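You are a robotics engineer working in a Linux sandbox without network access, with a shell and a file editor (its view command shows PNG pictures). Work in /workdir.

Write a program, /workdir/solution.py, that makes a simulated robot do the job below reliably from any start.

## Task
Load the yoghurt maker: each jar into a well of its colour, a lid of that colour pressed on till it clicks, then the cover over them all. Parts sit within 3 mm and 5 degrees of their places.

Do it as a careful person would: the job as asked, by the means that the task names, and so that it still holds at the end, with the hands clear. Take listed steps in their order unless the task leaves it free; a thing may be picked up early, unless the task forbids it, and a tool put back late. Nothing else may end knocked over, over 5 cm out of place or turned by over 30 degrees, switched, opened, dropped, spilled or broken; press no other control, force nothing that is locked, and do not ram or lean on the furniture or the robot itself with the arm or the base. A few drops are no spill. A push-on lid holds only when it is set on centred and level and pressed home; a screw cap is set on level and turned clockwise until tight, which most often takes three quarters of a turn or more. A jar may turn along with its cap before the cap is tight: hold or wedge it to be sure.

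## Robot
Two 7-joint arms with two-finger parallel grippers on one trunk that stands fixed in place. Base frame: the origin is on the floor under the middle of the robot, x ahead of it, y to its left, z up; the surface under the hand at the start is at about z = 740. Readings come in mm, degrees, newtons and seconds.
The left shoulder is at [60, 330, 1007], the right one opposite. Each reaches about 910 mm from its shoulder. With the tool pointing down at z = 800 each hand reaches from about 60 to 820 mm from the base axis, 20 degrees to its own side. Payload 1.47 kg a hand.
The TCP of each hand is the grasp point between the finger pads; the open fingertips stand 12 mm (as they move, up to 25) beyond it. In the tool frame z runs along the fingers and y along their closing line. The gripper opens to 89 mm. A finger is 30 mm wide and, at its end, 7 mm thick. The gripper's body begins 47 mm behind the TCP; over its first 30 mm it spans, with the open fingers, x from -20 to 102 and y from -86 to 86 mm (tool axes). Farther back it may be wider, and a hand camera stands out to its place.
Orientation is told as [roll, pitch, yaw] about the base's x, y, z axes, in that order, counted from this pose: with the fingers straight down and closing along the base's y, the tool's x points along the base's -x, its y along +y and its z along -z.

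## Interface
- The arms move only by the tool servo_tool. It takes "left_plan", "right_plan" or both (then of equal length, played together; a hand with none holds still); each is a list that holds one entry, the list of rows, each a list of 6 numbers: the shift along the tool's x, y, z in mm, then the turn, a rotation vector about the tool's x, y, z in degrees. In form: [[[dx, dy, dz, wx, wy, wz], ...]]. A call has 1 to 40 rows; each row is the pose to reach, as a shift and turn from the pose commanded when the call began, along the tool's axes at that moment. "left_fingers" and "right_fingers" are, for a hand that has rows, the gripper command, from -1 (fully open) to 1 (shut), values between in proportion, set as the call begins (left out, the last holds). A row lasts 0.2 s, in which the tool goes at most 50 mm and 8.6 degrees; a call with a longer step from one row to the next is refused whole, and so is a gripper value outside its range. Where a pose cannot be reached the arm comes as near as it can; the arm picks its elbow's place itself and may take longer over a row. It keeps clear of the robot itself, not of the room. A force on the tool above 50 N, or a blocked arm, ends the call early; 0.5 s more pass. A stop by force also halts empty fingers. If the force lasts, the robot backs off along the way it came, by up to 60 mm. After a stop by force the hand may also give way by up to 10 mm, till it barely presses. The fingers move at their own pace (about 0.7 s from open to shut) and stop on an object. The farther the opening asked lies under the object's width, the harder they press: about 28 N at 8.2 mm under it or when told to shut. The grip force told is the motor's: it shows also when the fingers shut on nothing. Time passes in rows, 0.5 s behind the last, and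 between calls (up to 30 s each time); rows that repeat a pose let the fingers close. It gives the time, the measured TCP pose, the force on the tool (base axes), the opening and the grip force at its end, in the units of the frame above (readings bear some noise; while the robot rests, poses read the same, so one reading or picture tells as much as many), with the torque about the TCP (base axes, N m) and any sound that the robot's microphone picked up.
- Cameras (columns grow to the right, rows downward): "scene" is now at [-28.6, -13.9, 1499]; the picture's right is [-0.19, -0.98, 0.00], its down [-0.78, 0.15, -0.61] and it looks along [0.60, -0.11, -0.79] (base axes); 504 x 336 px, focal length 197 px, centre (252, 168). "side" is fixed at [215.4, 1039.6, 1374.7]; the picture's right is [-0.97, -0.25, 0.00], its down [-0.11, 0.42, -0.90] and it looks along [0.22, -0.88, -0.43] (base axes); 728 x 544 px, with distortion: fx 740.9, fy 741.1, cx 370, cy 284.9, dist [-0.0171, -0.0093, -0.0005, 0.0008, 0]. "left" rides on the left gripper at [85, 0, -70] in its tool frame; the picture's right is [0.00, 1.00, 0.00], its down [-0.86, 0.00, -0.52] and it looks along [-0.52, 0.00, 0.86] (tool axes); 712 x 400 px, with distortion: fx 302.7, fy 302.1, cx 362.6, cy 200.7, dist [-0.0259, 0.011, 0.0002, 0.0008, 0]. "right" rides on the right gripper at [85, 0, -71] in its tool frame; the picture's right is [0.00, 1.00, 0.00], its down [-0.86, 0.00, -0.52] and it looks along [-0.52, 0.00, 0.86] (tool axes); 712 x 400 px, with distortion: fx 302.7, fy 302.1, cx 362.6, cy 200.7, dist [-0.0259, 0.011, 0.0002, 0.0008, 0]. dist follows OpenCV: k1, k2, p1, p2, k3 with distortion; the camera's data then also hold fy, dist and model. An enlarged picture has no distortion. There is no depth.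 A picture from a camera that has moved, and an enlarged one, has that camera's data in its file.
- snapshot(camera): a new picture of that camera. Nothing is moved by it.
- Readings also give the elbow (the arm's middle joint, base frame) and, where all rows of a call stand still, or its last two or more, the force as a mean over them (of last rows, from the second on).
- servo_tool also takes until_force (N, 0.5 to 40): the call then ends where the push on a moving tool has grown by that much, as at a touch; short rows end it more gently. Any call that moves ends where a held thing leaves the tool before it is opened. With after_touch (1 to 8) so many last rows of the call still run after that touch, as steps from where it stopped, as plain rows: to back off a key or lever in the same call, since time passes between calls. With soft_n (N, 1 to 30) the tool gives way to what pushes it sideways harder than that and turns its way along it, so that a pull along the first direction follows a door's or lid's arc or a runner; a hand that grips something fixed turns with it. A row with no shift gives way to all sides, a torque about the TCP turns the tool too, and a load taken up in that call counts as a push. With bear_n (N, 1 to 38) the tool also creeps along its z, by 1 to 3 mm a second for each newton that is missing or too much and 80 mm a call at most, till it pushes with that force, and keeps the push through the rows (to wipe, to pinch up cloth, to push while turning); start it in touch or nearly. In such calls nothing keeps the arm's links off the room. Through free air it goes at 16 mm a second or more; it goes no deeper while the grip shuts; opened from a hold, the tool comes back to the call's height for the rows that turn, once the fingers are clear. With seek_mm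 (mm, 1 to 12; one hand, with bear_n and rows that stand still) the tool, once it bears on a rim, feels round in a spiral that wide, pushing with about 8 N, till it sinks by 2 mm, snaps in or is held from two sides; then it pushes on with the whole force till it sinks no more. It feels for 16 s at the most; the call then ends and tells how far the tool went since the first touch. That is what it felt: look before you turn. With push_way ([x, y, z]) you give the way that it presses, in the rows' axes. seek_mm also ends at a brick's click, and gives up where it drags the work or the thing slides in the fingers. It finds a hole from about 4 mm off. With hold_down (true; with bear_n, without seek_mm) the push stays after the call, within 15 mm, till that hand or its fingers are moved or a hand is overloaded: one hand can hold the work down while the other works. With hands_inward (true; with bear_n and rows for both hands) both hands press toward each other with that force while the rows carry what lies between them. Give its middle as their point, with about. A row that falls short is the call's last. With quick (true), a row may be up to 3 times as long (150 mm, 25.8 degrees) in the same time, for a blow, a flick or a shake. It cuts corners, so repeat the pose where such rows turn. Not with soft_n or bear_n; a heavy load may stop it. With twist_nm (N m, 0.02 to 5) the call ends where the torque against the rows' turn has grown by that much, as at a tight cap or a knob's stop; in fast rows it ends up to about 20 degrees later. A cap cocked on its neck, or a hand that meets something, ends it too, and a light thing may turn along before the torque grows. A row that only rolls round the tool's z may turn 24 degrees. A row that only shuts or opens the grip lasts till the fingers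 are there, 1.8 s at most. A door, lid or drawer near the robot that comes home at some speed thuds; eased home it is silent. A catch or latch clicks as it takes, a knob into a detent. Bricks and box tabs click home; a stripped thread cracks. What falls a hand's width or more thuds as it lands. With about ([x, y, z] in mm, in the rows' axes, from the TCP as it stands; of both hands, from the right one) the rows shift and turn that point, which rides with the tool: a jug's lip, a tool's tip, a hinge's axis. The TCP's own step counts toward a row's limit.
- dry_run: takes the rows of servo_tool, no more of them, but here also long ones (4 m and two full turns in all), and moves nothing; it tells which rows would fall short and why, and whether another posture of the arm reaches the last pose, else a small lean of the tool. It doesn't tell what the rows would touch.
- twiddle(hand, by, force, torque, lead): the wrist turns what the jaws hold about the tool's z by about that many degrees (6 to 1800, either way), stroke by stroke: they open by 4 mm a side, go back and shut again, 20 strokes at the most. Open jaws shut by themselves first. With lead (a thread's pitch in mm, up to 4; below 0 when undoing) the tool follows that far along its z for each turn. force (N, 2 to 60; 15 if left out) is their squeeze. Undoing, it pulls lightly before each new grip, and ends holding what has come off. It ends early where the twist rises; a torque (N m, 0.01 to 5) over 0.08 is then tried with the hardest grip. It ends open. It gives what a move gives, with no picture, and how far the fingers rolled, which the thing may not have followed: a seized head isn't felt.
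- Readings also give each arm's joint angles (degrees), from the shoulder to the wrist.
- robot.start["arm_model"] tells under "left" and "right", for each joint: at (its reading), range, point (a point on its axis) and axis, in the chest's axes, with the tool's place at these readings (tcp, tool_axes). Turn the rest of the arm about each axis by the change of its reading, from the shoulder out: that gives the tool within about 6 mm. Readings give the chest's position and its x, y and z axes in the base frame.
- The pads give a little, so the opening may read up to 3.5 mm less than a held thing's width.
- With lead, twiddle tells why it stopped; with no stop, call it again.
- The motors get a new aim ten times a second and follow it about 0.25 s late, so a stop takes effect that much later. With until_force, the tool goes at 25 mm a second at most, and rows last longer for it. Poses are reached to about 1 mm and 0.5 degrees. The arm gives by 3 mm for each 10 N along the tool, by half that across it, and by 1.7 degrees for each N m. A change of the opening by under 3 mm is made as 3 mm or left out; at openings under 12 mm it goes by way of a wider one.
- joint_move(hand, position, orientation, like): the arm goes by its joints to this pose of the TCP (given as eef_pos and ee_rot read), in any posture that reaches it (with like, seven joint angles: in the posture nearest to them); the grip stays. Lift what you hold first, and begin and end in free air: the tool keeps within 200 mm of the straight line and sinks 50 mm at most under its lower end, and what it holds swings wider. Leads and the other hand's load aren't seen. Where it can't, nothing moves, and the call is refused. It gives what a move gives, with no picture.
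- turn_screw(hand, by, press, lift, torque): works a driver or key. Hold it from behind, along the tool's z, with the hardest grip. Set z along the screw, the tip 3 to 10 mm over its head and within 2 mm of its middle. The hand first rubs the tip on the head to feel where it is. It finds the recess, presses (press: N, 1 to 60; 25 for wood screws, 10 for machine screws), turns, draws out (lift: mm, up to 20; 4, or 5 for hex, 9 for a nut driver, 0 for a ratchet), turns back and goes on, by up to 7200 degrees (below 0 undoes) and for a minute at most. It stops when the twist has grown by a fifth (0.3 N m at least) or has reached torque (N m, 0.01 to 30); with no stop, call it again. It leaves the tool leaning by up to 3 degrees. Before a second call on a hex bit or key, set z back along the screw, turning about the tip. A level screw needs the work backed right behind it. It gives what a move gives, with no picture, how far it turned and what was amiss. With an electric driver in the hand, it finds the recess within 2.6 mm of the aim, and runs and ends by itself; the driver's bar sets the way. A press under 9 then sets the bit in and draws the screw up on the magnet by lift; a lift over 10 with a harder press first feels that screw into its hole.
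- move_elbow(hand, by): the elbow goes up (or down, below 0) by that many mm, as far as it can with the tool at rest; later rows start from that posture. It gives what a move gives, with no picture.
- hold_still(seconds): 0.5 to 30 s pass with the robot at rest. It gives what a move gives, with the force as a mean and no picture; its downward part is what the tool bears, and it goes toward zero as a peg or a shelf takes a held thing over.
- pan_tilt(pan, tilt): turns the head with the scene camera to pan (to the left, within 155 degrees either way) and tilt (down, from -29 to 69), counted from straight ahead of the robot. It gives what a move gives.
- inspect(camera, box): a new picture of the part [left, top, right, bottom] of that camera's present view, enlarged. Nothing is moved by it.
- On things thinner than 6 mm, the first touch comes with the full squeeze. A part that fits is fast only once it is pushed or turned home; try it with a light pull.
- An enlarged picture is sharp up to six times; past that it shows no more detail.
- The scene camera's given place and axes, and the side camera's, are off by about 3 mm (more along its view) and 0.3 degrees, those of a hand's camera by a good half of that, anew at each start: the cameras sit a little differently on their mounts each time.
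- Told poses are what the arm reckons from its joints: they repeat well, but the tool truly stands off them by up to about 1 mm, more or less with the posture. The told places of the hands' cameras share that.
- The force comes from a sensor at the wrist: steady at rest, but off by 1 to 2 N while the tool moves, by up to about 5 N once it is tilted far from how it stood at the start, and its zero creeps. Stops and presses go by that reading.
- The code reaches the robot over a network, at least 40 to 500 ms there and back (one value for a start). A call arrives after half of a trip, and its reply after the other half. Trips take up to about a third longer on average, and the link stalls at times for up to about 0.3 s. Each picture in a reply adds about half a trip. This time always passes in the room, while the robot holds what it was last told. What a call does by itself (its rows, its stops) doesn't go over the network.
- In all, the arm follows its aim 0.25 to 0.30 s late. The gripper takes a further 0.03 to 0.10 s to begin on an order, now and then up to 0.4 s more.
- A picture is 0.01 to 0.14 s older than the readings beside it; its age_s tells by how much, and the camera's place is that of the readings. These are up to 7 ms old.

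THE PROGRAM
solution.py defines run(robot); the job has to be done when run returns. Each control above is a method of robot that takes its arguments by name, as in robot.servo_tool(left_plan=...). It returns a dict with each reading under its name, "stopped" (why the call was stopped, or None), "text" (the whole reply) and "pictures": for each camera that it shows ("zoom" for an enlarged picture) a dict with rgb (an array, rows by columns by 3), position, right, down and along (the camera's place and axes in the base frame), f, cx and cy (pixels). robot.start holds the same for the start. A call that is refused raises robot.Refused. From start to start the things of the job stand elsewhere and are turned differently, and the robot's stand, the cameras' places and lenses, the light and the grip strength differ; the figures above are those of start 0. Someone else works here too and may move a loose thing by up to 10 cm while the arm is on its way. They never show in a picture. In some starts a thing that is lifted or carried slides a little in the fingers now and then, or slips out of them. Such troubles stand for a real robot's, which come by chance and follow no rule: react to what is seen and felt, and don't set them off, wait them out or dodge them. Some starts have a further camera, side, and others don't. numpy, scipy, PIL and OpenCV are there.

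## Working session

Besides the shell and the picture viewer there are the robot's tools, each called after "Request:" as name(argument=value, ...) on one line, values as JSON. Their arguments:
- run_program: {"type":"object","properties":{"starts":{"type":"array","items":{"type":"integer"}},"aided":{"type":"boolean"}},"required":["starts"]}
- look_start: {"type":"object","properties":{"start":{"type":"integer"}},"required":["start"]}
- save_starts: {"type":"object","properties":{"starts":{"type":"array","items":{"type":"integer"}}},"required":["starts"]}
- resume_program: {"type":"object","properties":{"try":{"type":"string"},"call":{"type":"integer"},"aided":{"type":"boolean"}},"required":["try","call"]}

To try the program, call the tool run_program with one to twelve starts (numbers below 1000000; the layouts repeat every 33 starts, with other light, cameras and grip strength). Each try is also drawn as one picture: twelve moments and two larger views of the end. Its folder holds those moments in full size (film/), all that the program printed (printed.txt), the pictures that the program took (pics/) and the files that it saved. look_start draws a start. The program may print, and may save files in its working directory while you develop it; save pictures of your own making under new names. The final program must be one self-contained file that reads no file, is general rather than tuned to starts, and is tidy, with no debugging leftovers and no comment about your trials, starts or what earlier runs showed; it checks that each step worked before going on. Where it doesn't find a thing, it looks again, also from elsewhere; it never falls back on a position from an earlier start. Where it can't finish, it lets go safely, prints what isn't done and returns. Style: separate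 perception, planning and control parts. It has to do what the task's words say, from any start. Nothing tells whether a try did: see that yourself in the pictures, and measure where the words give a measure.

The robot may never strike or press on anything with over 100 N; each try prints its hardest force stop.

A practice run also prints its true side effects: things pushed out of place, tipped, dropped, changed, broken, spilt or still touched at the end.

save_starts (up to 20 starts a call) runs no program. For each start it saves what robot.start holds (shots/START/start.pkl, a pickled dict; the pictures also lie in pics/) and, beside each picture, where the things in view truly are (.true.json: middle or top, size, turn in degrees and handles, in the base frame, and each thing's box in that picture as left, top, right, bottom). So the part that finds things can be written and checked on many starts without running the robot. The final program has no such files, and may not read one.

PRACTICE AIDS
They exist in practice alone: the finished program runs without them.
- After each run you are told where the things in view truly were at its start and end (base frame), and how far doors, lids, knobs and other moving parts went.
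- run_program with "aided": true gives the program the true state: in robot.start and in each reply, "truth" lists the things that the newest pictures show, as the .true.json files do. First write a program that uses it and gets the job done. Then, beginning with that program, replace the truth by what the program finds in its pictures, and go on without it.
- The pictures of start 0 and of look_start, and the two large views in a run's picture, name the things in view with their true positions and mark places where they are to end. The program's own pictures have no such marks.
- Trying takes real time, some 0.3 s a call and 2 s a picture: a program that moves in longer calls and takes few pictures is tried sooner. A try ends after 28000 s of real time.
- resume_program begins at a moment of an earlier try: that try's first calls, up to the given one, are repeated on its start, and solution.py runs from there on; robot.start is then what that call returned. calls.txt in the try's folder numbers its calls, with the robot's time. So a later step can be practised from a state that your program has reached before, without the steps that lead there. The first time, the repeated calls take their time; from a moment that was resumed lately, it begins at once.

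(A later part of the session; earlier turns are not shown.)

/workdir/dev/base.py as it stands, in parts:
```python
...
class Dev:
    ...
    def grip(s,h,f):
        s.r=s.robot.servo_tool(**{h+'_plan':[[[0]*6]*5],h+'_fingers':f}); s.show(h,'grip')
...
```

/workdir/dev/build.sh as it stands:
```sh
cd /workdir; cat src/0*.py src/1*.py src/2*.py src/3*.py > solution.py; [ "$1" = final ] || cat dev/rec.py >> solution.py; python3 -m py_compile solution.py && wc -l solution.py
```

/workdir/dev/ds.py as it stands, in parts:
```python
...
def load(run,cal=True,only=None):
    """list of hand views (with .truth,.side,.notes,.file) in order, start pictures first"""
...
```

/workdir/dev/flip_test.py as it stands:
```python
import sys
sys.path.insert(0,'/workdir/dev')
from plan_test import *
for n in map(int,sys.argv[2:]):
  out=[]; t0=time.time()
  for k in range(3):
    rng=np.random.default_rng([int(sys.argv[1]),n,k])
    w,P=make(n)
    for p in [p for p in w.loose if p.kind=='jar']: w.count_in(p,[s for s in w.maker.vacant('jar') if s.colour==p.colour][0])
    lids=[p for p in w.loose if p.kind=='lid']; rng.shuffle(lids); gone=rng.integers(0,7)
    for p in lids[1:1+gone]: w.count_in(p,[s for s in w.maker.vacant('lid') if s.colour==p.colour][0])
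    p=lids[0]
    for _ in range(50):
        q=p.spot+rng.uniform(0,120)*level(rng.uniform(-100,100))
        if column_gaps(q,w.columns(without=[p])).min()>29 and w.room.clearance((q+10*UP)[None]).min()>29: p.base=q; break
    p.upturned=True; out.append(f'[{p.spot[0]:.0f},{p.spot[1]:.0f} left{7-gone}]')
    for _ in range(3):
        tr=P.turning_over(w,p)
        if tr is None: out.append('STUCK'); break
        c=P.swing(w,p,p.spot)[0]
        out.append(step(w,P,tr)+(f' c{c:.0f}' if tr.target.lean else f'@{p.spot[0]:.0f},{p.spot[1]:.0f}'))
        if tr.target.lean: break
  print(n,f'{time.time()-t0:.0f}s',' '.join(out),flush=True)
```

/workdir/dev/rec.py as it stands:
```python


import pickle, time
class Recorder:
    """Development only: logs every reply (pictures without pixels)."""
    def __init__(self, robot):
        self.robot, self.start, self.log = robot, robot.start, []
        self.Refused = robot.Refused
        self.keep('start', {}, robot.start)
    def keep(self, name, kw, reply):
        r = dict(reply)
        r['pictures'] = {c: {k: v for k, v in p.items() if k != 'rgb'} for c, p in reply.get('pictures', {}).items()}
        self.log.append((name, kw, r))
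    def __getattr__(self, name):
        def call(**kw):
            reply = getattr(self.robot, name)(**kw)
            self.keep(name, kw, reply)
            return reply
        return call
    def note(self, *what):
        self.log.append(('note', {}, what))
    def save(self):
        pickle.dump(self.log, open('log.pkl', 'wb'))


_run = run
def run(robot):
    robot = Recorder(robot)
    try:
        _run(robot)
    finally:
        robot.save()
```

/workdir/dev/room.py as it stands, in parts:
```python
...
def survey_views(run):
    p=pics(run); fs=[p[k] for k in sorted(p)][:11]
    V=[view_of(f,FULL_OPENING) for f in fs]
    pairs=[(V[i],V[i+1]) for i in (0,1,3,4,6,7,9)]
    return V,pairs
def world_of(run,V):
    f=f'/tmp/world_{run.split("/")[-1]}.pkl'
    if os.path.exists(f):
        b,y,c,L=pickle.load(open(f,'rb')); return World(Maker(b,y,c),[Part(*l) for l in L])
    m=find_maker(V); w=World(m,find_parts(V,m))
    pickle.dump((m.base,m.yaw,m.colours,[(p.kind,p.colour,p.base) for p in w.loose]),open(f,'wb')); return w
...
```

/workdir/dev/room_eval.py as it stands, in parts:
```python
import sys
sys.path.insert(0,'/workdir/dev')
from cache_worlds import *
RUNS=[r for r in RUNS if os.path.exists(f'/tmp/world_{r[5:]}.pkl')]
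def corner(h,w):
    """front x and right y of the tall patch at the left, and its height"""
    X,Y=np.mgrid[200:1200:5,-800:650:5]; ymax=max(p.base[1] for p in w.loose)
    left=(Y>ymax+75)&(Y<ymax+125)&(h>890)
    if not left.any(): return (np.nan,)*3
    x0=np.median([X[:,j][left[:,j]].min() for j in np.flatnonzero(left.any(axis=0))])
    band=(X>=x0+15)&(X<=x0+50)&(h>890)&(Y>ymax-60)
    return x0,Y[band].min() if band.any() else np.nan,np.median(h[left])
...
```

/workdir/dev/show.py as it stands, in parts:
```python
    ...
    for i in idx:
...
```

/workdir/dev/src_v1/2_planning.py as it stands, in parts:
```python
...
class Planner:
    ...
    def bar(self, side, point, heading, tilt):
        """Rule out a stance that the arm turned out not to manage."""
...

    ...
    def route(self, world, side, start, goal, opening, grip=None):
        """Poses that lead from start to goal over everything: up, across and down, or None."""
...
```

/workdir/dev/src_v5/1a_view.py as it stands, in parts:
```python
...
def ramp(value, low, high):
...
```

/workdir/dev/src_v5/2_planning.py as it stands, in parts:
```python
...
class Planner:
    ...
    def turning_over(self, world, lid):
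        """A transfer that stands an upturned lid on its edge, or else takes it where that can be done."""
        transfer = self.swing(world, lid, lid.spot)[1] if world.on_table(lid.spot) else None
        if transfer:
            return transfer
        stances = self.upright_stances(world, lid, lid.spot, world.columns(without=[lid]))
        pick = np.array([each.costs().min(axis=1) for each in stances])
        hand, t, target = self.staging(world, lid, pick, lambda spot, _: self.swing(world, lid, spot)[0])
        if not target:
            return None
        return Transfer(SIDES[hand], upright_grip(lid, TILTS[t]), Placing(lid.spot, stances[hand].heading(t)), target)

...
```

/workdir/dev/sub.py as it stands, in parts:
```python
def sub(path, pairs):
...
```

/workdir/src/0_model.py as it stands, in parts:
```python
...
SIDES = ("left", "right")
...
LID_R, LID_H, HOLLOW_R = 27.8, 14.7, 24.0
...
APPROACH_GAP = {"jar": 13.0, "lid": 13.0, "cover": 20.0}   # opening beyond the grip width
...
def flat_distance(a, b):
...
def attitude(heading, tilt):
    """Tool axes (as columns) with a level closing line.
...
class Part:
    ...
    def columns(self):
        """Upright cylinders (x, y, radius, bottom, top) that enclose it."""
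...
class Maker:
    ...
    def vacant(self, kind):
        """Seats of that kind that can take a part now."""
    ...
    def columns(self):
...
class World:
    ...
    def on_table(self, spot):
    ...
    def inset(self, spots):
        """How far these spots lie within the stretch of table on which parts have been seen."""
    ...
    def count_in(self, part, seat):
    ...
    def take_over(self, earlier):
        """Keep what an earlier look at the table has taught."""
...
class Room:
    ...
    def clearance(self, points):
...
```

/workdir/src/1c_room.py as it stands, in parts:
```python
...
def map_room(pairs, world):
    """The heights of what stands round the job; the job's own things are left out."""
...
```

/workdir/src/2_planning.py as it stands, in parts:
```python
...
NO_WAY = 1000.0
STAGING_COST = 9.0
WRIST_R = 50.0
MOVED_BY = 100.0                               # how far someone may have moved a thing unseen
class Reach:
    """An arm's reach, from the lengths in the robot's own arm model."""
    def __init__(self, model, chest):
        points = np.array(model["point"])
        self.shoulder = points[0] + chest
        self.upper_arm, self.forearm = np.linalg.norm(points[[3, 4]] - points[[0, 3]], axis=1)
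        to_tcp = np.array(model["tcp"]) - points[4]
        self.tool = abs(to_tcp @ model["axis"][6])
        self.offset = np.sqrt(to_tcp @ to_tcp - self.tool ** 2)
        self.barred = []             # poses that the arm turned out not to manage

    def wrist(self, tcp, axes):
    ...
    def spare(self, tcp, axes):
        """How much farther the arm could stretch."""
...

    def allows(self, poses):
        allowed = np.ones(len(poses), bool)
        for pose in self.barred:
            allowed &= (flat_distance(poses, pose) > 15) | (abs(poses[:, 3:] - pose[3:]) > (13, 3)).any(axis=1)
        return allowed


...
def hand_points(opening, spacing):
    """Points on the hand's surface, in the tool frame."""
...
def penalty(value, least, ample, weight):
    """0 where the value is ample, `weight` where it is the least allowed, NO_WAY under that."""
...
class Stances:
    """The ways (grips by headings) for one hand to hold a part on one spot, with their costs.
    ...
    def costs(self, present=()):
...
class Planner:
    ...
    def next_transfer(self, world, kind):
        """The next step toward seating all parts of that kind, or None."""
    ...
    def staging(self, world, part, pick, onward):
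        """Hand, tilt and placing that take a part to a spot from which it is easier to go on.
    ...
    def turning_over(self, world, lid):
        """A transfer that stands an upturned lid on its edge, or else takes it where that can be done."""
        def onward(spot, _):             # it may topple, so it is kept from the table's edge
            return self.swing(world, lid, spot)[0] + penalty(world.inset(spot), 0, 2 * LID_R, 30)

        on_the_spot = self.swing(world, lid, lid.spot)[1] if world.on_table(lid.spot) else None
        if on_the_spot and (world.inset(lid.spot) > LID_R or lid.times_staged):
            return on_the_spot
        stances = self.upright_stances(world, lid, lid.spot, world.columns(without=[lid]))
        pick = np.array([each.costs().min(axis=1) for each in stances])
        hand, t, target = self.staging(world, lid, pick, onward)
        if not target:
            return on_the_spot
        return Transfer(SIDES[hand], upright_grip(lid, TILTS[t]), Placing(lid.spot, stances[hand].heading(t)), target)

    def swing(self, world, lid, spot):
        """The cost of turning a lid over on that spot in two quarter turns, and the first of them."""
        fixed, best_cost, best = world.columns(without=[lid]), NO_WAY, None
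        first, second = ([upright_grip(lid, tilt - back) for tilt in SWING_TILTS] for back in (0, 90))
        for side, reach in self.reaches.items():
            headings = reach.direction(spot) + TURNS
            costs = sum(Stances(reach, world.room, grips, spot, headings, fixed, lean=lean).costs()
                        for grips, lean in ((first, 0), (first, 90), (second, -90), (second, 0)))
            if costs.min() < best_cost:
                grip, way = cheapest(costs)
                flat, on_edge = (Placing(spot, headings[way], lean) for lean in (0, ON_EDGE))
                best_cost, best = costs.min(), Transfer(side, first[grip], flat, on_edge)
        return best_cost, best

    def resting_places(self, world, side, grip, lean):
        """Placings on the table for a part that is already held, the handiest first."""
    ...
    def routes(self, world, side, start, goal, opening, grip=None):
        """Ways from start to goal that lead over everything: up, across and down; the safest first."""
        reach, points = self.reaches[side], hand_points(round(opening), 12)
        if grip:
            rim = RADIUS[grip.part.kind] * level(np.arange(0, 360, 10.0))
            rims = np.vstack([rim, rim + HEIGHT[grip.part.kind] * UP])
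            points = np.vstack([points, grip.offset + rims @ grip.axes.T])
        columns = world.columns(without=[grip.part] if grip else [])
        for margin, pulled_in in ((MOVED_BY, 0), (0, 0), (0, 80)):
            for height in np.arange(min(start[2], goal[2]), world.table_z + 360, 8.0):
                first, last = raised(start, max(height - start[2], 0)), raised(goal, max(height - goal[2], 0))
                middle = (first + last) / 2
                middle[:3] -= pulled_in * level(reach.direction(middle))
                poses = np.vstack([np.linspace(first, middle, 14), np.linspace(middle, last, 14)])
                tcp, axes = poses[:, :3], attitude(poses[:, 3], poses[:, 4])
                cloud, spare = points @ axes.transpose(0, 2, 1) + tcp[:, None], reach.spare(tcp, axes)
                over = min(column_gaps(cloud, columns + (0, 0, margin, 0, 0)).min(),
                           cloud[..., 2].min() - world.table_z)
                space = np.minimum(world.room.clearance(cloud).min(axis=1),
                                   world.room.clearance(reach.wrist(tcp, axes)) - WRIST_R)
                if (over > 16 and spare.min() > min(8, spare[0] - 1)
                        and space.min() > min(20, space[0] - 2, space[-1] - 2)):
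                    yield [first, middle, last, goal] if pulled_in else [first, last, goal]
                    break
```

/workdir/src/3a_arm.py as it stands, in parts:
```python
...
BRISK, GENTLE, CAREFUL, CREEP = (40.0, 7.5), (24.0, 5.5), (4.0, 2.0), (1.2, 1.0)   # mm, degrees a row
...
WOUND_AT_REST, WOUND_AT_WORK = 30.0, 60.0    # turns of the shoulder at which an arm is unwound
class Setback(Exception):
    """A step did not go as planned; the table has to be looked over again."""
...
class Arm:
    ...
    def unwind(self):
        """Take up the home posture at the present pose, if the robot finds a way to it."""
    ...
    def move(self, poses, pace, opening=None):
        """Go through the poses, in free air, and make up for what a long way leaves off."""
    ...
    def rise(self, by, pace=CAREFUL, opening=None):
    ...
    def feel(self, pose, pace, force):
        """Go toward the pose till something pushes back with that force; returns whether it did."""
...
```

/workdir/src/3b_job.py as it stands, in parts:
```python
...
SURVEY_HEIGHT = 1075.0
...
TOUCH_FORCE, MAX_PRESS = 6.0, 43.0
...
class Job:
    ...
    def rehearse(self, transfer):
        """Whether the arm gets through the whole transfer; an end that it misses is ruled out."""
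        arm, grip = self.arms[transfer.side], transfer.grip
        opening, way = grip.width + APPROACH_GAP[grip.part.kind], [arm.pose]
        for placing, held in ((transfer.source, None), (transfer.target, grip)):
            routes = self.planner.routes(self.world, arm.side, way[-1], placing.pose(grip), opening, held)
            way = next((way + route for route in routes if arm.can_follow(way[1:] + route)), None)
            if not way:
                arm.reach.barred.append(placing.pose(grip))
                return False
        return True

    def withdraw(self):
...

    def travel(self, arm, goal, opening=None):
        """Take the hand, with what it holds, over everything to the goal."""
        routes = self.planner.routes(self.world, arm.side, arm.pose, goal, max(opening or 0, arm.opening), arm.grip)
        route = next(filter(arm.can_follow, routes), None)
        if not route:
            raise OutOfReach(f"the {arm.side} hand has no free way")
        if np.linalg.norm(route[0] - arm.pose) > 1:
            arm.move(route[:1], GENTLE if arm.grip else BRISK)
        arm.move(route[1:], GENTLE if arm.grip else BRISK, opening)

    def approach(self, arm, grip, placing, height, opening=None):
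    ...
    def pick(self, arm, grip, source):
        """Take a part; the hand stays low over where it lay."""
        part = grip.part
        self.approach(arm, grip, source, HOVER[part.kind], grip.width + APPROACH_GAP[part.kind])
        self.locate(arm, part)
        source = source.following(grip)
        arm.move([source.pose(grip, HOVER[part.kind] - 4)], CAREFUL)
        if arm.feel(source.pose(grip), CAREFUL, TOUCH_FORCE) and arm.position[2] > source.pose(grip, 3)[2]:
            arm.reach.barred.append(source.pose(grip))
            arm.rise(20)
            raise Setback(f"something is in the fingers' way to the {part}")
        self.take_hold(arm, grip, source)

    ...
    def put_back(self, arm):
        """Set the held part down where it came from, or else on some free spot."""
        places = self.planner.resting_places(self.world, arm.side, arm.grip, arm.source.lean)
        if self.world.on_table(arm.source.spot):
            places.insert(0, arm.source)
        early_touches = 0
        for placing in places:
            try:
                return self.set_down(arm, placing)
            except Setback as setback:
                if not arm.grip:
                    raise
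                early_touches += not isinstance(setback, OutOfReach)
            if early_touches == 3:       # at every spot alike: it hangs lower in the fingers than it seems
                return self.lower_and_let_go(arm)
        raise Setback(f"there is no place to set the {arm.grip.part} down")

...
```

View /tmp/rooms0.png

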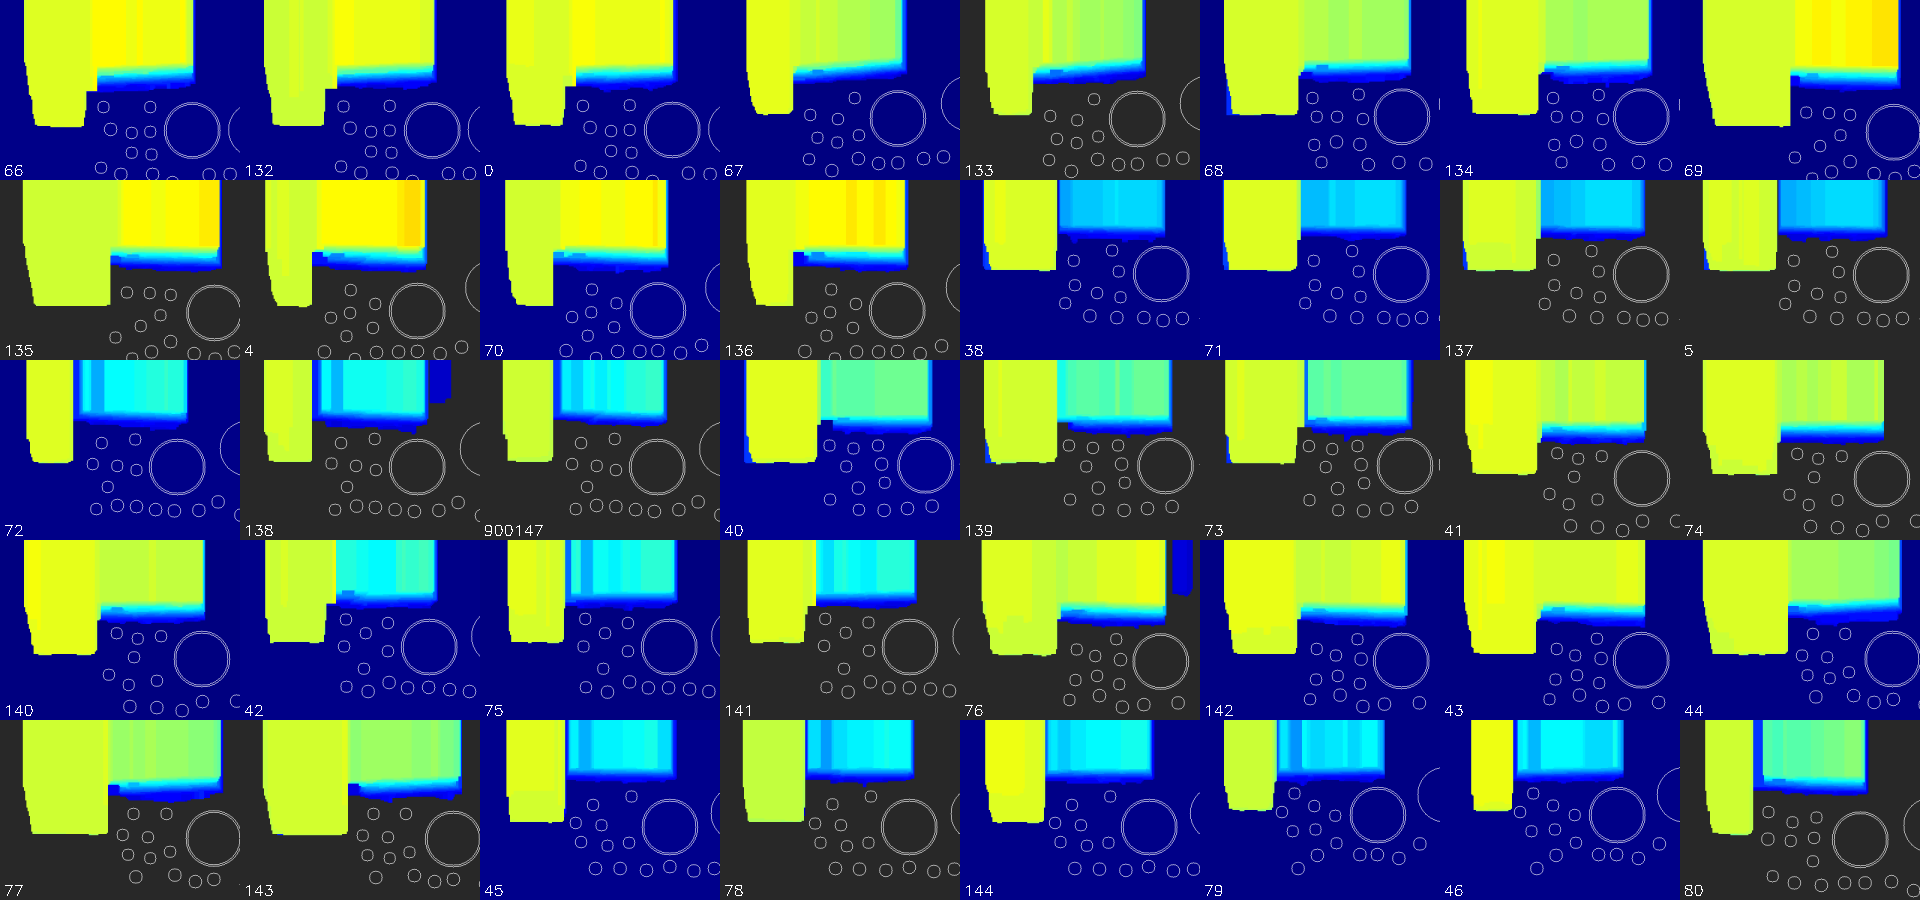

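```bash
cd /workdir && cat dev/plan_test.py; python3 dev/show.py runs/031_start60 305 335
```

```text
import sys,time,pickle,json
exec(open('/workdir/src/0_model.py').read()); exec(open('/workdir/src/2_planning.py').read())
sys.path.insert(0,'/workdir/dev')
import os; os.chdir('/workdir/dev')
from g4 import truth
COL={'blueberry':'blue','maple':'yellow','strawberry':'red'}
TB=pickle.load(open('table.pkl','rb'))
def fake_room(xe,ye):
    cell=5.; corner=(200,-750); X,Y=np.mgrid[200:1150:cell,-750:600:cell]; H=np.zeros_like(X)
    H[(X>xe+268)&(Y>ye+3)]=905
    card=(X>xe+410)&(X<xe+640)&(Y>ye-450)&(Y<ye-20); H[card]=740+(X[card]-xe-410)*1.2
    return Room(corner,cell,H,740.)
def make(n):
    T=truth(n); s=pickle.load(open(f'../shots/{n}/start.pkl','rb'))
    M=[t for t in T if t['name']=='yoghurt maker'][0]
    maker=Maker([*M['centre'][:2],740],M['yaw']+270,['blue','red','yellow','blue','yellow','red','yellow'])
    loose=[]
    for t in T:
        k=t['name'].split(); 
        if k[-1]=='maker': continue
        loose.append(Part(k[-1],'' if k[-1]=='cover' else COL.get(k[0],k[0]),np.array([*t['centre'][:2],740.])))
    xe,ye=TB[n]; xe=30+50*round((xe-30)/50); ye=40+50*round((ye-40)/50)
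    w=World(maker,loose,fake_room(xe,ye),[p.base.copy() for p in loose]+[maker.base])
    return w,Planner({h:Reach(s['arm_model'][h],np.array(s['chest position'])) for h in SIDES})
def step(w,P,tr):
    g=tr.grip; p=g.part
    r=next(P.routes(w,tr.side,tr.source.pose(g),tr.target.pose(g,50),g.width,g),None)
    out=f"{tr.side[0]}{g.tilt-tr.source.lean:.0f}({tr.source.heading:.0f},{tr.target.heading:.0f})>{tr.seat.well if tr.seat else 'E' if g.by_ends else 'L' if tr.target.lean else 'S'}"+('' if r else 'NOROUTE')
    if tr.seat: w.count_in(p,tr.seat)
    else:
        was=p.lying
        q=Part.resting(p.kind,p.colour,tr.target.spot,tr.target.up(g)); p.base,p.up=q.base,q.up
        p.times_staged=0 if was and p.upright else p.times_staged+1
    return out
if __name__=='__main__':
  mode=sys.argv[1]; rng=np.random.default_rng(1)
  for n in map(int,sys.argv[2:]):
    w,P=make(n); t0=time.time(); out=[]
    if mode=='all':
      for kind in ('jar','lid','cover'):
        while w.maker.vacant(kind):
            tr=P.next_transfer(w,kind)
            if tr is None: out.append('STUCK '+str([p.base[:2] for p in w.loose if p.kind==kind])); break
            out.append(step(w,P,tr))
        out.append('|')
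    else:
      for k in range(4):
        w,P=make(n); jars=[p for p in w.loose if p.kind=='jar']; rng.shuffle(jars); gone=rng.integers(0,6)
        for p in jars[1:1+gone]: w.count_in(p,[s for s in w.maker.vacant('jar') if s.colour==p.colour][0])
        p=jars[0]; a=rng.uniform(0,360)
        for _ in range(50):
            q=Part.resting('jar',p.colour,p.spot+rng.uniform(10,40)*level(rng.uniform(0,360)),level(a))
            if column_gaps(q.spot,w.columns(without=[p])).min()>33: break
        p.base,p.up=q.base,q.up; out.append(f'[{p.spot[0]:.0f},{p.spot[1]:.0f} a{a:.0f} n{7-gone}]')
        while p.lying:
            tr=P.righting(w,p)
            if tr is None: out.append('STUCK'); break
            out.append(step(w,P,tr))
    print(n,w.maker.base[:2],f'{time.time()-t0:.0f}s',' '.join(out),flush=True)
305 s l 13 [509.4, 233.0, 808.2] [0.4, 60.1, 126.9] 68.8 F [-0.5, -1.0, -1.1] elb [134.9, 601.0, 1103.9] J [95, -68, -106, 154, 13, -12, -101]  
306 snapshot 
307 s l 4 [509.4, 231.9, 802.2] [0.4, 60.1, 126.9] 68.8 F [-0.6, -1.0, -1.0] elb [138.0, 602.0, 1098.9] J [96, -69, -107, 153, 12, -12, -101]  
308 s l 12 [509.7, 232.0, 766.3] [0.4, 60.1, 126.9] 68.8 F [-0.7, -0.8, -0.8] elb [148.9, 607.1, 1068.0] J [98, -74, -113, 151, 10, -14, -105]  
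309 s l 4 [510.1, 232.2, 766.7] [-0.8, 59.9, 125.9] 55.6 F [-0.7, -0.8, 2.0] elb [149.8, 607.1, 1069.0] J [98, -74, -113, 151, 9, -15, -105]  
310 snapshot 
311 dry_run every row is in reach
312 s l 6 [510.0, 233.1, 854.1] [0.3, 60.2, 126.8] 55.6 F [-0.6, -1.1, -1.0] elb [114.0, 591.1, 1140.0] J [90, -62, -98, 155, 14, -8, -94]  
313 s l 22 [529.0, 205.8, 825.4] [0.0, -26.9, 126.4] 55.6 F [0.5, -0.6, 0.2] elb [283.0, 360.8, 1200.7] J [162, -42, -130, 97, -41, 86, -8]  
314 snapshot 
315 s l 11 [529.5, 206.7, 791.5] [0.0, -26.9, 126.4] 55.6 F [0.4, -0.6, 0.1] elb [295.0, 363.2, 1187.0] J [162, -46, -131, 97, -44, 83, -6]  
316 s l 15 [529.3, 206.4, 784.4] [0.0, -26.9, 126.4] 55.6 F [0.5, -0.6, 0.3] elb [299.8, 370.0, 1179.0] J [161, -48, -129, 97, -46, 84, -4] stopped in row 10 (left hand): the force on the tool changed by as muc 
317 s l 4 [529.3, 206.3, 784.4] [0.0, -26.9, 126.4] 63.6 F [0.4, -0.6, 0.4] elb [299.8, 370.0, 1179.0] J [161, -48, -129, 97, -46, 84, -4]  
318 s l 18 [506.7, 235.8, 775.7] [0.1, 59.8, 127.0] 63.6 F [-0.6, -1.0, -1.0] elb [204.8, 558.0, 1131.8] J [115, -57, -140, 141, -76, -28, -19]  
319 s l 4 [506.5, 235.6, 775.8] [0.2, 59.8, 127.0] 55.2 F [-0.6, -1.2, -0.9] elb [203.9, 558.1, 1132.0] J [115, -57, -140, 141, -76, -28, -19]  
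320 snapshot 
321 dry_run every row is in reach
322 s l 6 [506.9, 236.2, 855.2] [0.1, 59.8, 126.6] 55.2 F [-0.6, -1.1, -1.2] elb [169.1, 540.1, 1188.0] J [107, -46, -129, 140, -96, -26, 11]  
323 s l 24 [514.6, 226.9, 855.9] [0.3, 13.3, 126.4] 55.2 F [-0.1, -0.7, -0.4] elb [239.9, 331.1, 1244.1] J [175, -27, -165, 99, -176, -45, 132]  
324 s l 4 [514.3, 226.8, 855.4] [0.4, 13.3, 126.4] 55.2 F [0.1, -0.8, -0.2] elb [239.9, 331.1, 1244.1] J [175, -27, -165, 99, -176, -45, 132]  
325 s l 24 [513.9, 229.3, 854.3] [0.7, 13.0, 126.5] 55.2 F [0.1, -0.7, -0.4] elb [241.0, 331.9, 1243.0] J [175, -28, -165, 99, -176, -46, 131]  
326 dry_run left hand would fall short: row 5, 6, 7, 8, 9, 10, 11, 12 (row 5: joint 1, 5 at its end (1 is at the shoulder)
327 dry_run left hand would fall short: row 5, 6, 7, 8, 9, 10, 11, 12 (row 5: joint 1, 5 at its end (1 is at the shoulder)
328 dry_run left hand would fall short: row 5, 6, 7, 8, 9, 10, 11, 12, 13, 14, 15, 16 (row 5: joint 1, 5 at its end (1 is 
329 dry_run left hand would fall short: row 5, 6, 7, 8, 9, 10, 11, 12 (row 5: joint 1, 5 at its end (1 is at the shoulder)
330 dry_run left hand would fall short: row 5, 6, 7, 8, 9, 10, 11, 12 (row 5: joint 1, 5 at its end (1 is at the shoulder)
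331 dry_run left hand would fall short: row 5, 6, 7, 8, 9, 10, 11, 12, 13, 14, 15, 16 (row 5: joint 1, 5 at its end (1 is 
332 dry_run left hand would fall short: row 5, 6, 7, 8, 9, 10, 11, 12 (row 5: joint 1, 5 at its end (1 is at the shoulder)
333 dry_run left hand would fall short: row 5, 6, 7, 8, 9, 10, 11, 12 (row 5: joint 1, 5 at its end (1 is at the shoulder)
334 dry_run left hand would fall short: row 5, 6, 7, 8, 9, 10, 11, 12, 13, 14, 15, 16 (row 5: joint 1, 5 at its end (1 is 
```

```bash
cd /workdir && python3 - <<'E'
import sys; sys.path.insert(0,'dev')
from sub import sub
sub('src/2_planning.py',[
('''        self.barred = []             # poses that the arm turned out not to manage
''','''        self.barred = []             # poses that turned out not to do, with their spread in heading and tilt
'''),
('''    def allows(self, poses):
        allowed = np.ones(len(poses), bool)
        for pose in self.barred:
            allowed &= (flat_distance(poses, pose) > 15) | (abs(poses[:, 3:] - pose[3:]) > (13, 3)).any(axis=1)
''','''    def bar(self, pose, touched=False):
        """Rule out a pose and those like it; more of them if the hand touched something there."""
        self.barred.append((pose, (28, 12) if touched else (13, 3)))

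    def allows(self, poses):
        allowed = np.ones(len(poses), bool)
        for pose, spread in self.barred:
            allowed &= (flat_distance(poses, pose) > 15) | (abs(poses[:, 3:] - pose[3:]) > spread).any(axis=1)
'''),
('''                if (over > 16 and spare.min() > min(8, spare[0] - 1)
                        and space.min() > min(20, space[0] - 2, space[-1] - 2)):
''','''                # Only near an end that is hemmed in itself may the hand pass close by the room.
                needed = np.min([space[end] + 0.2 * np.linalg.norm(poses - poses[end], axis=1) for end in (0, -1)], 0)
                if over > 16 and spare.min() > min(8, spare[0] - 1) and (space > np.clip(needed - 2, 3, 20)).all():
'''),
('''        """A transfer that stands an upturned lid on its edge, or else takes it where that can be done."""
        def onward(spot, _):             # it may topple, so it is kept from the table's edge
            return self.swing(world, lid, spot)[0] + penalty(world.inset(spot), 0, 2 * LID_R, 30)

        on_the_spot = self.swing(world, lid, lid.spot)[1] if world.on_table(lid.spot) else None
        if on_the_spot and (world.inset(lid.spot) > LID_R or lid.times_staged):
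            return on_the_spot
''','''        """A transfer that stands an upturned lid on its edge, or takes it where that is easier."""
        cost, on_the_spot = self.swing(world, lid, lid.spot) if world.on_table(lid.spot) else (NO_WAY, None)
        if cost < EASY_SWING * (1 + lid.times_staged):
            return on_the_spot
'''),
("self.staging(world, lid, pick, onward)","self.staging(world, lid, pick, lambda spot, _: self.swing(world, lid, spot)[0])"),
('''        fixed, best_cost, best = world.columns(without=[lid]), NO_WAY, None
''','''        fixed, best_cost, best = world.columns(without=[lid]), NO_WAY, None
        near_edge = 30 * (1 - ramp(world.inset(spot), 0, 2 * LID_R)) ** 2       # it may topple
'''),
('''            costs = sum(Stances(reach, world.room, grips, spot, headings, fixed, lean=lean).costs()
                        for grips, lean in ((first, 0), (first, 90), (second, -90), (second, 0)))
''','''            costs = near_edge + sum(Stances(reach, world.room, grips, spot, headings, fixed, lean=lean).costs()
                                    for grips, lean in ((first, 0), (first, 90), (second, -90), (second, 0)))
'''),
("STAGING_COST = 9.0\n","STAGING_COST, EASY_SWING = 9.0, 34.0\n"),
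])
sub('src/3b_job.py',[
('''                arm.reach.barred.append(placing.pose(grip))
                return False
''','''                arm.reach.bar(placing.pose(grip))
                return False
'''),
('''    def travel(self, arm, goal, opening=None):
        """Take the hand, with what it holds, over everything to the goal."""
        routes = self.planner.routes(self.world, arm.side, arm.pose, goal, max(opening or 0, arm.opening), arm.grip)
''','''    def travel(self, arm, goal, opening=None):
        """Take the hand, with what it holds, across everything till it is over the goal."""
        routes = self.planner.routes(self.world, arm.side, arm.pose, goal, opening or arm.opening, arm.grip)
'''),
('''        arm.move(route[1:], GENTLE if arm.grip else BRISK, opening)
''','''        arm.move(route[1:-1], GENTLE if arm.grip else BRISK, opening)
'''),
('''            arm.reach.barred.append(placing.pose(grip))
            raise

''','''            arm.reach.bar(placing.pose(grip))
            raise
        if arm.pose[2] > placing.pose(grip, height + 1)[2]:
            self.descend(arm, grip, placing, height)

    def descend(self, arm, grip, placing, height=0.0):
        """Feel down to that height over a placing; if something is in the way, rule it out."""
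        goal = placing.pose(grip, height)
        if arm.feel(goal, CAREFUL, TOUCH_FORCE) and arm.position[2] > goal[2] + 3:
            arm.reach.bar(placing.pose(grip), touched=True)
            arm.rise(20)
            raise Setback(f"something is in the hand's way down for the {grip.part}")

'''),
('''        if arm.feel(source.pose(grip), CAREFUL, TOUCH_FORCE) and arm.position[2] > source.pose(grip, 3)[2]:
            arm.reach.barred.append(source.pose(grip))
            arm.rise(20)
            raise Setback(f"something is in the fingers' way to the {part}")
''','''        self.descend(arm, grip, source)
'''),
('''        places = self.planner.resting_places(self.world, arm.side, arm.grip, arm.source.lean)
''','''        if arm.shoulder_turn > WOUND_AT_WORK:
            with contextlib.suppress(OutOfReach):
                arm.rise(SURVEY_HEIGHT - arm.pose[2], GENTLE)
            if arm.position[2] > SURVEY_HEIGHT - 30:
                arm.unwind()
        places = self.planner.resting_places(self.world, arm.side, arm.grip, arm.source.lean)
'''),
])
E
sed -i "s#exec(open('/workdir/src/0_model.py').read()); exec#exec(open('/workdir/src/0_model.py').read()); exec(open('/workdir/src/1a_view.py').read()); exec#" dev/plan_test.py
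cat > dev/plan_real.py <<'E'
"""whole jobs planned on the real room maps, with every route"""
import sys
sys.path.insert(0,'/workdir/dev')
from room_eval import *
def job(run):
    V,pairs=survey_views(run); w=world_of(run,V); w.take_over(None); w.room=map_room(pairs,w)
    n=int(run.split('start')[1])%33; s=pickle.load(open(f'shots/{n}/start.pkl','rb'))
    P=Planner({h:Reach(s['arm_model'][h],np.array(s['chest position'])) for h in SIDES})
    rest={h:np.array([*(P.reaches[h].shoulder+(300,90*(1 if h=='left' else -1),70)),0,0]) for h in SIDES}
    at=dict(rest); out=[]; least=99; staged=0
    def go(side,goal,opening,grip,tag):
        nonlocal least
        r=next(P.routes(w,side,at[side],goal,opening,grip),None)
        if r is None: out.append('NOROUTE-'+tag)
        else:
            poses=np.vstack([np.linspace(a,b,60) for a,b in zip(r[:-2],r[1:-1])])
            c=w.room.clearance(hand_points(round(opening),12)@attitude(poses[:,3],poses[:,4]).transpose(0,2,1)+poses[:,None,:3]).min()
            least=min(least,c)
        at[side]=goal
    for kind in ('jar','lid','cover'):
        while w.maker.vacant(kind):
            tr=P.next_transfer(w,kind)
            if tr is None: out.append('STUCK '+str([p.base[:2].round() for p in w.loose if p.kind==kind])); break
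            g=tr.grip; p=g.part
            for h in SIDES:
                if h!=tr.side and at[h] is not rest[h]: go(h,rest[h],60,None,'park')
            go(tr.side,tr.source.pose(g,50),g.width+APPROACH_GAP[kind],None,'pick'); at[tr.side]=tr.source.pose(g)
            go(tr.side,tr.target.pose(g,50),g.width,g,'put')
            if tr.seat: w.count_in(p,tr.seat)
            else: p.base=tr.target.spot; p.times_staged+=1; staged+=1
    return f'{run.split("start")[1]}:{least:.0f}'+'s'*staged+(' '+str(out) if out else '')
for run in RUNS[int(sys.argv[1])::2]: print(job(run),end='  ',flush=True)
E
sh dev/build.sh final; export OMP_NUM_THREADS=1; (timeout 1500 python3 dev/plan_real.py 0 > /tmp/p0.txt 2>&1 & timeout 1500 python3 dev/plan_real.py 1 > /tmp/p1.txt 2>&1; wait); cat /tmp/p0.txt; echo; cat /tmp/p1.txt
```

```text
1893 solution.py
Still running in the background as job /tmp/bash_jobs.1000/34634fac8bba (pid 10422).
```

```bash
sleep 200; cat /tmp/p0.txt; echo; cat /tmp/p1.txt; echo; cat /tmp/bash_jobs.1000/34634fac8bba/rc
```

```text
66:19  0:20  133:32 ['STUCK []']  134:20  135:27  70:39  38:21  137:21  72:26  900147:27  139:12  41:21  140:25  75:30  76:25  43:23  77:20  45:12  144:10  46:22s  47:22  81:22  83:24  84:22  85:36  86:23s  87:24s  88:20 ['STUCK []']  56:21  57:21  58:41  59:27  93:22  
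132:23  67:30  68:23  69:26  4:35  136:39  71:19  5:21  138:32  40:10  73:18s  74:31  42:37  141:34  142:25  44:19  143:21  78:13  79:24s  80:23  48:22  82:26  51:13  52:21  53:19s  54:23s  70146:25s ['STUCK []']  55:18  89:22  90:18  91:42  92:33  cat: /tmp/bash_jobs.1000/34634fac8bba/rc: No such file or directory
```

```bash
cd /workdir; for i in $(seq 50); do [ -f /tmp/bash_jobs.1000/34634fac8bba/rc ] && break; sleep 5; done; tail -c 150 /tmp/p0.txt; echo; tail -c 150 /tmp/p1.txt; echo; timeout 300 python3 dev/flip_test.py 2 0 13 27 30; sh dev/build.sh; cat dev/exp_flip.py >> solution.py
```

```text
77:20  45:12  144:10  46:22s  47:22  81:22  83:24  84:22  85:36  86:23s  87:24s  88:20 ['STUCK []']  56:21  57:21  58:41  59:27  93:22  61:21  62:20  
9  143:21  78:13  79:24s  80:23  48:22  82:26  51:13  52:21  53:19s  54:23s  70146:25s ['STUCK []']  55:18  89:22  90:18  91:42  92:33  60:34  94:21  
0 25s [452,68 left4] l60(1,1)>L c30 [402,194 left5] l0(-22,-27)>S@479,120 l60(-62,-62)>L c30 [416,-585 left2] r0(-36,44)>S@449,40 l60(-2,-2)>L c30
13 31s [616,-207 left5] r10(77,36)>S@616,69 l60(40,40)>L c32 [507,247 left4] l0(-11,-26)>S@566,79 l60(14,14)>L c32 [636,-413 left4] r5(-28,41)>S@596,129 l60(24,24)>L c31
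27 39s [503,-154 left1] r0(7,45)>S@491,95 l60(46,46)>L c33 [646,167 left3] l0(-16,-23)>S@501,145 l60(12,12)>L c30 [704,146 left7] l0(-16,-15)>S@531,205 l60(-50,-50)>L c30
30 26s [553,-322 left5] r0(1,39)>S@582,87 l60(30,30)>L c33 [703,168 left4] l0(-14,-16)>S@622,167 l60(-66,-66)>L c31 [728,-391 left5] r15(-5,41)>S@622,167 l60(-66,-66)>L c31
1925 solution.py
```

Request:
run_program(starts=[46,73,60], aided=true)

```text
start 46: the program ran to its end; ended at 726 s after 375 calls; force stops 0; side effects: none; picture: runs/032_start46/film.png
truly, at the start (base frame, mm): yoghurt maker middle [730.0, -90.0, 765.0], turned -90.0 degrees; blueberry yoghurt jar middle [728.0, 89.0, 772.0], turned 99.0 degrees; maple yoghurt jar middle [768.0, 178.0, 772.0], turned -125.0 degrees; strawberry yoghurt jar middle [742.0, 315.0, 772.0], turned -38.0 degrees; maple yoghurt jar middle [613.0, 84.0, 772.0], turned 44.0 degrees; blueberry yoghurt jar middle [820.0, 260.0, 772.0], turned -90.0 degrees; strawberry yoghurt jar middle [661.0, 268.0, 772.0], turned 0.0 degrees; maple yoghurt jar middle [670.0, 172.0, 772.0], turned -115.0 degrees; yoghurt maker cover middle [817.0, -372.0, 796.0], turned -85.0 degrees; blue jar lid middle [565.0, -13.0, 747.0], turned -1.0 degrees; yellow jar lid middle [631.0, -401.0, 747.0], turned 104.0 degrees; red jar lid middle [565.0, -87.0, 747.0], turned -3.0 degrees; yellow jar lid middle [562.0, 165.0, 747.0], turned 0.0 degrees; blue jar lid middle [611.0, -266.0, 747.0], turned 144.0 degrees; red jar lid middle [506.0, 245.0, 747.0], turned -159.0 degrees; yellow jar lid middle [549.0, -177.0, 747.0], turned -12.0 degrees
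truly, at the end (base frame, mm): yoghurt maker middle [730.0, -90.0, 765.0], turned -90.0 degrees; blueberry yoghurt jar middle [797.0, -57.0, 810.0], turned 87.0 degrees; maple yoghurt jar middle [683.0, -148.0, 810.0], turned -150.0 degrees; strawberry yoghurt jar middle [746.0, -163.0, 810.0], turned -156.0 degrees; maple yoghurt jar middle [684.0, -31.0, 810.0], turned 38.0 degrees; blueberry yoghurt jar middle [656.0, -90.0, 810.0], turned -137.0 degrees; strawberry yoghurt jar middle [747.0, -17.0, 810.0], turned -21.0 degrees; maple yoghurt jar middle [798.0, -123.0, 810.0], turned -99.0 degrees; yoghurt maker cover middle [817.0, -372.0, 796.0], turned -85.0 degrees; blue jar lid middle [565.0, -13.0, 747.0], turned -1.0 degrees; yellow jar lid middle [631.0, -401.0, 747.0], turned 104.0 degrees; red jar lid middle [565.0, -87.0, 747.0], turned -3.0 degrees; yellow jar lid middle [562.0, 165.0, 747.0], turned 0.0 degrees; blue jar lid middle [656.0, -90.0, 839.0], turned -144.0 degrees; red jar lid middle [506.0, 245.0, 747.0], turned -159.0 degrees; yellow jar lid middle [549.0, -177.0, 747.0], turned -12.0 degrees
turn left blue lid [565.  71. 741.] 8 call 258
Setback: the blue lid lies the other way up
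turn left blue lid [562.  72. 742.] 8 call 321
seated blue lid

start 73: the program ran to its end; ended at 830 s after 383 calls; force stops 0; side effects: none; picture: runs/032_start73/film.png
truly, at the start (base frame, mm): yoghurt maker middle [685.0, -208.0, 765.0], turned -89.0 degrees; blueberry yoghurt jar middle [682.0, 124.0, 772.0], turned -178.0 degrees; maple yoghurt jar middle [770.0, -10.0, 772.0], turned -90.0 degrees; strawberry yoghurt jar middle [500.0, 72.0, 772.0], turned 147.0 degrees; maple yoghurt jar middle [614.0, -37.0, 772.0], turned 100.0 degrees; blueberry yoghurt jar middle [769.0, 195.0, 772.0], turned -30.0 degrees; strawberry yoghurt jar middle [758.0, 96.0, 772.0], turned -85.0 degrees; maple yoghurt jar middle [543.0, 192.0, 772.0], turned 144.0 degrees; yoghurt maker cover middle [690.0, -466.0, 796.0], turned -90.0 degrees; blue jar lid middle [507.0, -131.0, 747.0], turned 53.0 degrees; yellow jar lid middle [523.0, -386.0, 747.0], turned -14.0 degrees; red jar lid middle [692.0, -23.0, 747.0], turned 170.0 degrees; yellow jar lid middle [591.0, 74.0, 747.0], turned -36.0 degrees; blue jar lid middle [516.0, -542.0, 747.0], turned 163.0 degrees; red jar lid middle [498.0, -34.0, 747.0], turned 2.0 degrees; yellow jar lid middle [515.0, -234.0, 747.0], turned 8.0 degrees
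truly, at the end (base frame, mm): yoghurt maker middle [685.0, -208.0, 765.0], turned -89.0 degrees; blueberry yoghurt jar middle [753.0, -173.0, 810.0], turned 158.0 degrees; maple yoghurt jar middle [640.0, -267.0, 810.0], turned -108.0 degrees; strawberry yoghurt jar middle [704.0, -280.0, 810.0], turned 109.0 degrees; maple yoghurt jar middle [638.0, -149.0, 810.0], turned 104.0 degrees; blueberry yoghurt jar middle [611.0, -208.0, 810.0], turned -119.0 degrees; strawberry yoghurt jar middle [701.0, -134.0, 810.0], turned -102.0 degrees; maple yoghurt jar middle [754.0, -239.0, 810.0], turned -180.0 degrees; yoghurt maker cover middle [690.0, -466.0, 796.0], turned -90.0 degrees; blue jar lid middle [507.0, -131.0, 747.0], turned 53.0 degrees; yellow jar lid middle [523.0, -386.0, 747.0], turned -14.0 degrees; red jar lid middle [692.0, -23.0, 747.0], turned 170.0 degrees; yellow jar lid middle [591.0, 74.0, 747.0], turned -36.0 degrees; blue jar lid middle [611.0, -208.0, 839.0], turned -71.0 degrees; red jar lid middle [498.0, -34.0, 747.0], turned 2.0 degrees; yellow jar lid middle [515.0, -234.0, 747.0], turned 8.0 degrees
Setback: the yellow jar is no longer where it was
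turn left blue lid [556.   9. 739.] 27 call 264
Setback: the blue lid lies the other way up
turn left blue lid [553.   9. 739.] 32 call 328
seated blue lid

start 60: the program ran to its end; ended at 672 s after 516 calls; force stops 0; side effects: none; picture: runs/032_start60/film.png
truly, at the start (base frame, mm): yoghurt maker middle [633.0, -35.0, 765.0], turned -92.0 degrees; blueberry yoghurt jar middle [636.0, 221.0, 772.0], turned -117.0 degrees; maple yoghurt jar middle [443.0, 247.0, 772.0], turned 105.0 degrees; strawberry yoghurt jar middle [612.0, 303.0, 772.0], turned 11.0 degrees; maple yoghurt jar middle [545.0, 135.0, 772.0], turned -109.0 degrees; blueberry yoghurt jar middle [744.0, 311.0, 772.0], turned -80.0 degrees; strawberry yoghurt jar middle [732.0, 139.0, 772.0], turned -48.0 degrees; maple yoghurt jar middle [554.0, 219.0, 772.0], turned -101.0 degrees; yoghurt maker cover middle [676.0, -309.0, 796.0], turned -88.0 degrees; blue jar lid middle [531.0, 321.0, 747.0], turned 101.0 degrees; yellow jar lid middle [437.0, -242.0, 747.0], turned 1.0 degrees; red jar lid middle [431.0, -23.0, 747.0], turned 13.0 degrees; yellow jar lid middle [451.0, 140.0, 747.0], turned 124.0 degrees; blue jar lid middle [481.0, -335.0, 747.0], turned 82.0 degrees; red jar lid middle [639.0, 135.0, 747.0], turned -94.0 degrees; yellow jar lid middle [450.0, -141.0, 747.0], turned -93.0 degrees
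truly, at the end (base frame, mm): yoghurt maker middle [633.0, -35.0, 765.0], turned -92.0 degrees; blueberry yoghurt jar middle [702.0, -4.0, 810.0], turned -133.0 degrees; maple yoghurt jar middle [700.0, -69.0, 810.0], turned 107.0 degrees; strawberry yoghurt jar middle [652.0, 38.0, 810.0], turned -12.0 degrees; maple yoghurt jar middle [588.0, 26.0, 810.0], turned -119.0 degrees; blueberry yoghurt jar middle [559.0, -33.0, 810.0], turned -45.0 degrees; strawberry yoghurt jar middle [648.0, -109.0, 810.0], turned -70.0 degrees; maple yoghurt jar middle [584.0, -93.0, 810.0], turned -128.0 degrees; yoghurt maker cover middle [676.0, -309.0, 796.0], turned -88.0 degrees; blue jar lid middle [531.0, 321.0, 747.0], turned 101.0 degrees; yellow jar lid middle [437.0, -242.0, 747.0], turned 1.0 degrees; red jar lid middle [431.0, -23.0, 747.0], turned 13.0 degrees; yellow jar lid middle [451.0, 140.0, 747.0], turned 124.0 degrees; blue jar lid middle [514.0, 220.0, 747.0], turned 115.0 degrees; red jar lid middle [639.0, 135.0, 747.0], turned -94.0 degrees; yellow jar lid middle [450.0, -141.0, 747.0], turned -93.0 degrees
turn left blue lid [520. 217. 740.] -49 call 230
Setback: the blue lid lies the other way up
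turn left blue lid [519. 218. 742.] -54 call 293
Setback: the left arm fell short of its goal
Setback: there is no place to set the blue lid down
Setback: there is no place to set the blue lid down
Setback: there is no place to set the blue lid down
Setback: there is no place to set the blue lid down
Setback: there is no place to set the blue lid down
Setback: there is no place to set the blue lid down
Not done: the blue lid of well 0 is not in place
Not done: the red lid of well 1 is not in place
Not done: the yellow lid of well 2 is not in place
Not done: the blue lid of well 3 is not in place
Not done: the yellow lid of well 4 is not in place
Not done: the red lid of well 5 is not in place
Not done: the yellow lid of well 6 is not in place
Not done: the cover is not in place
```

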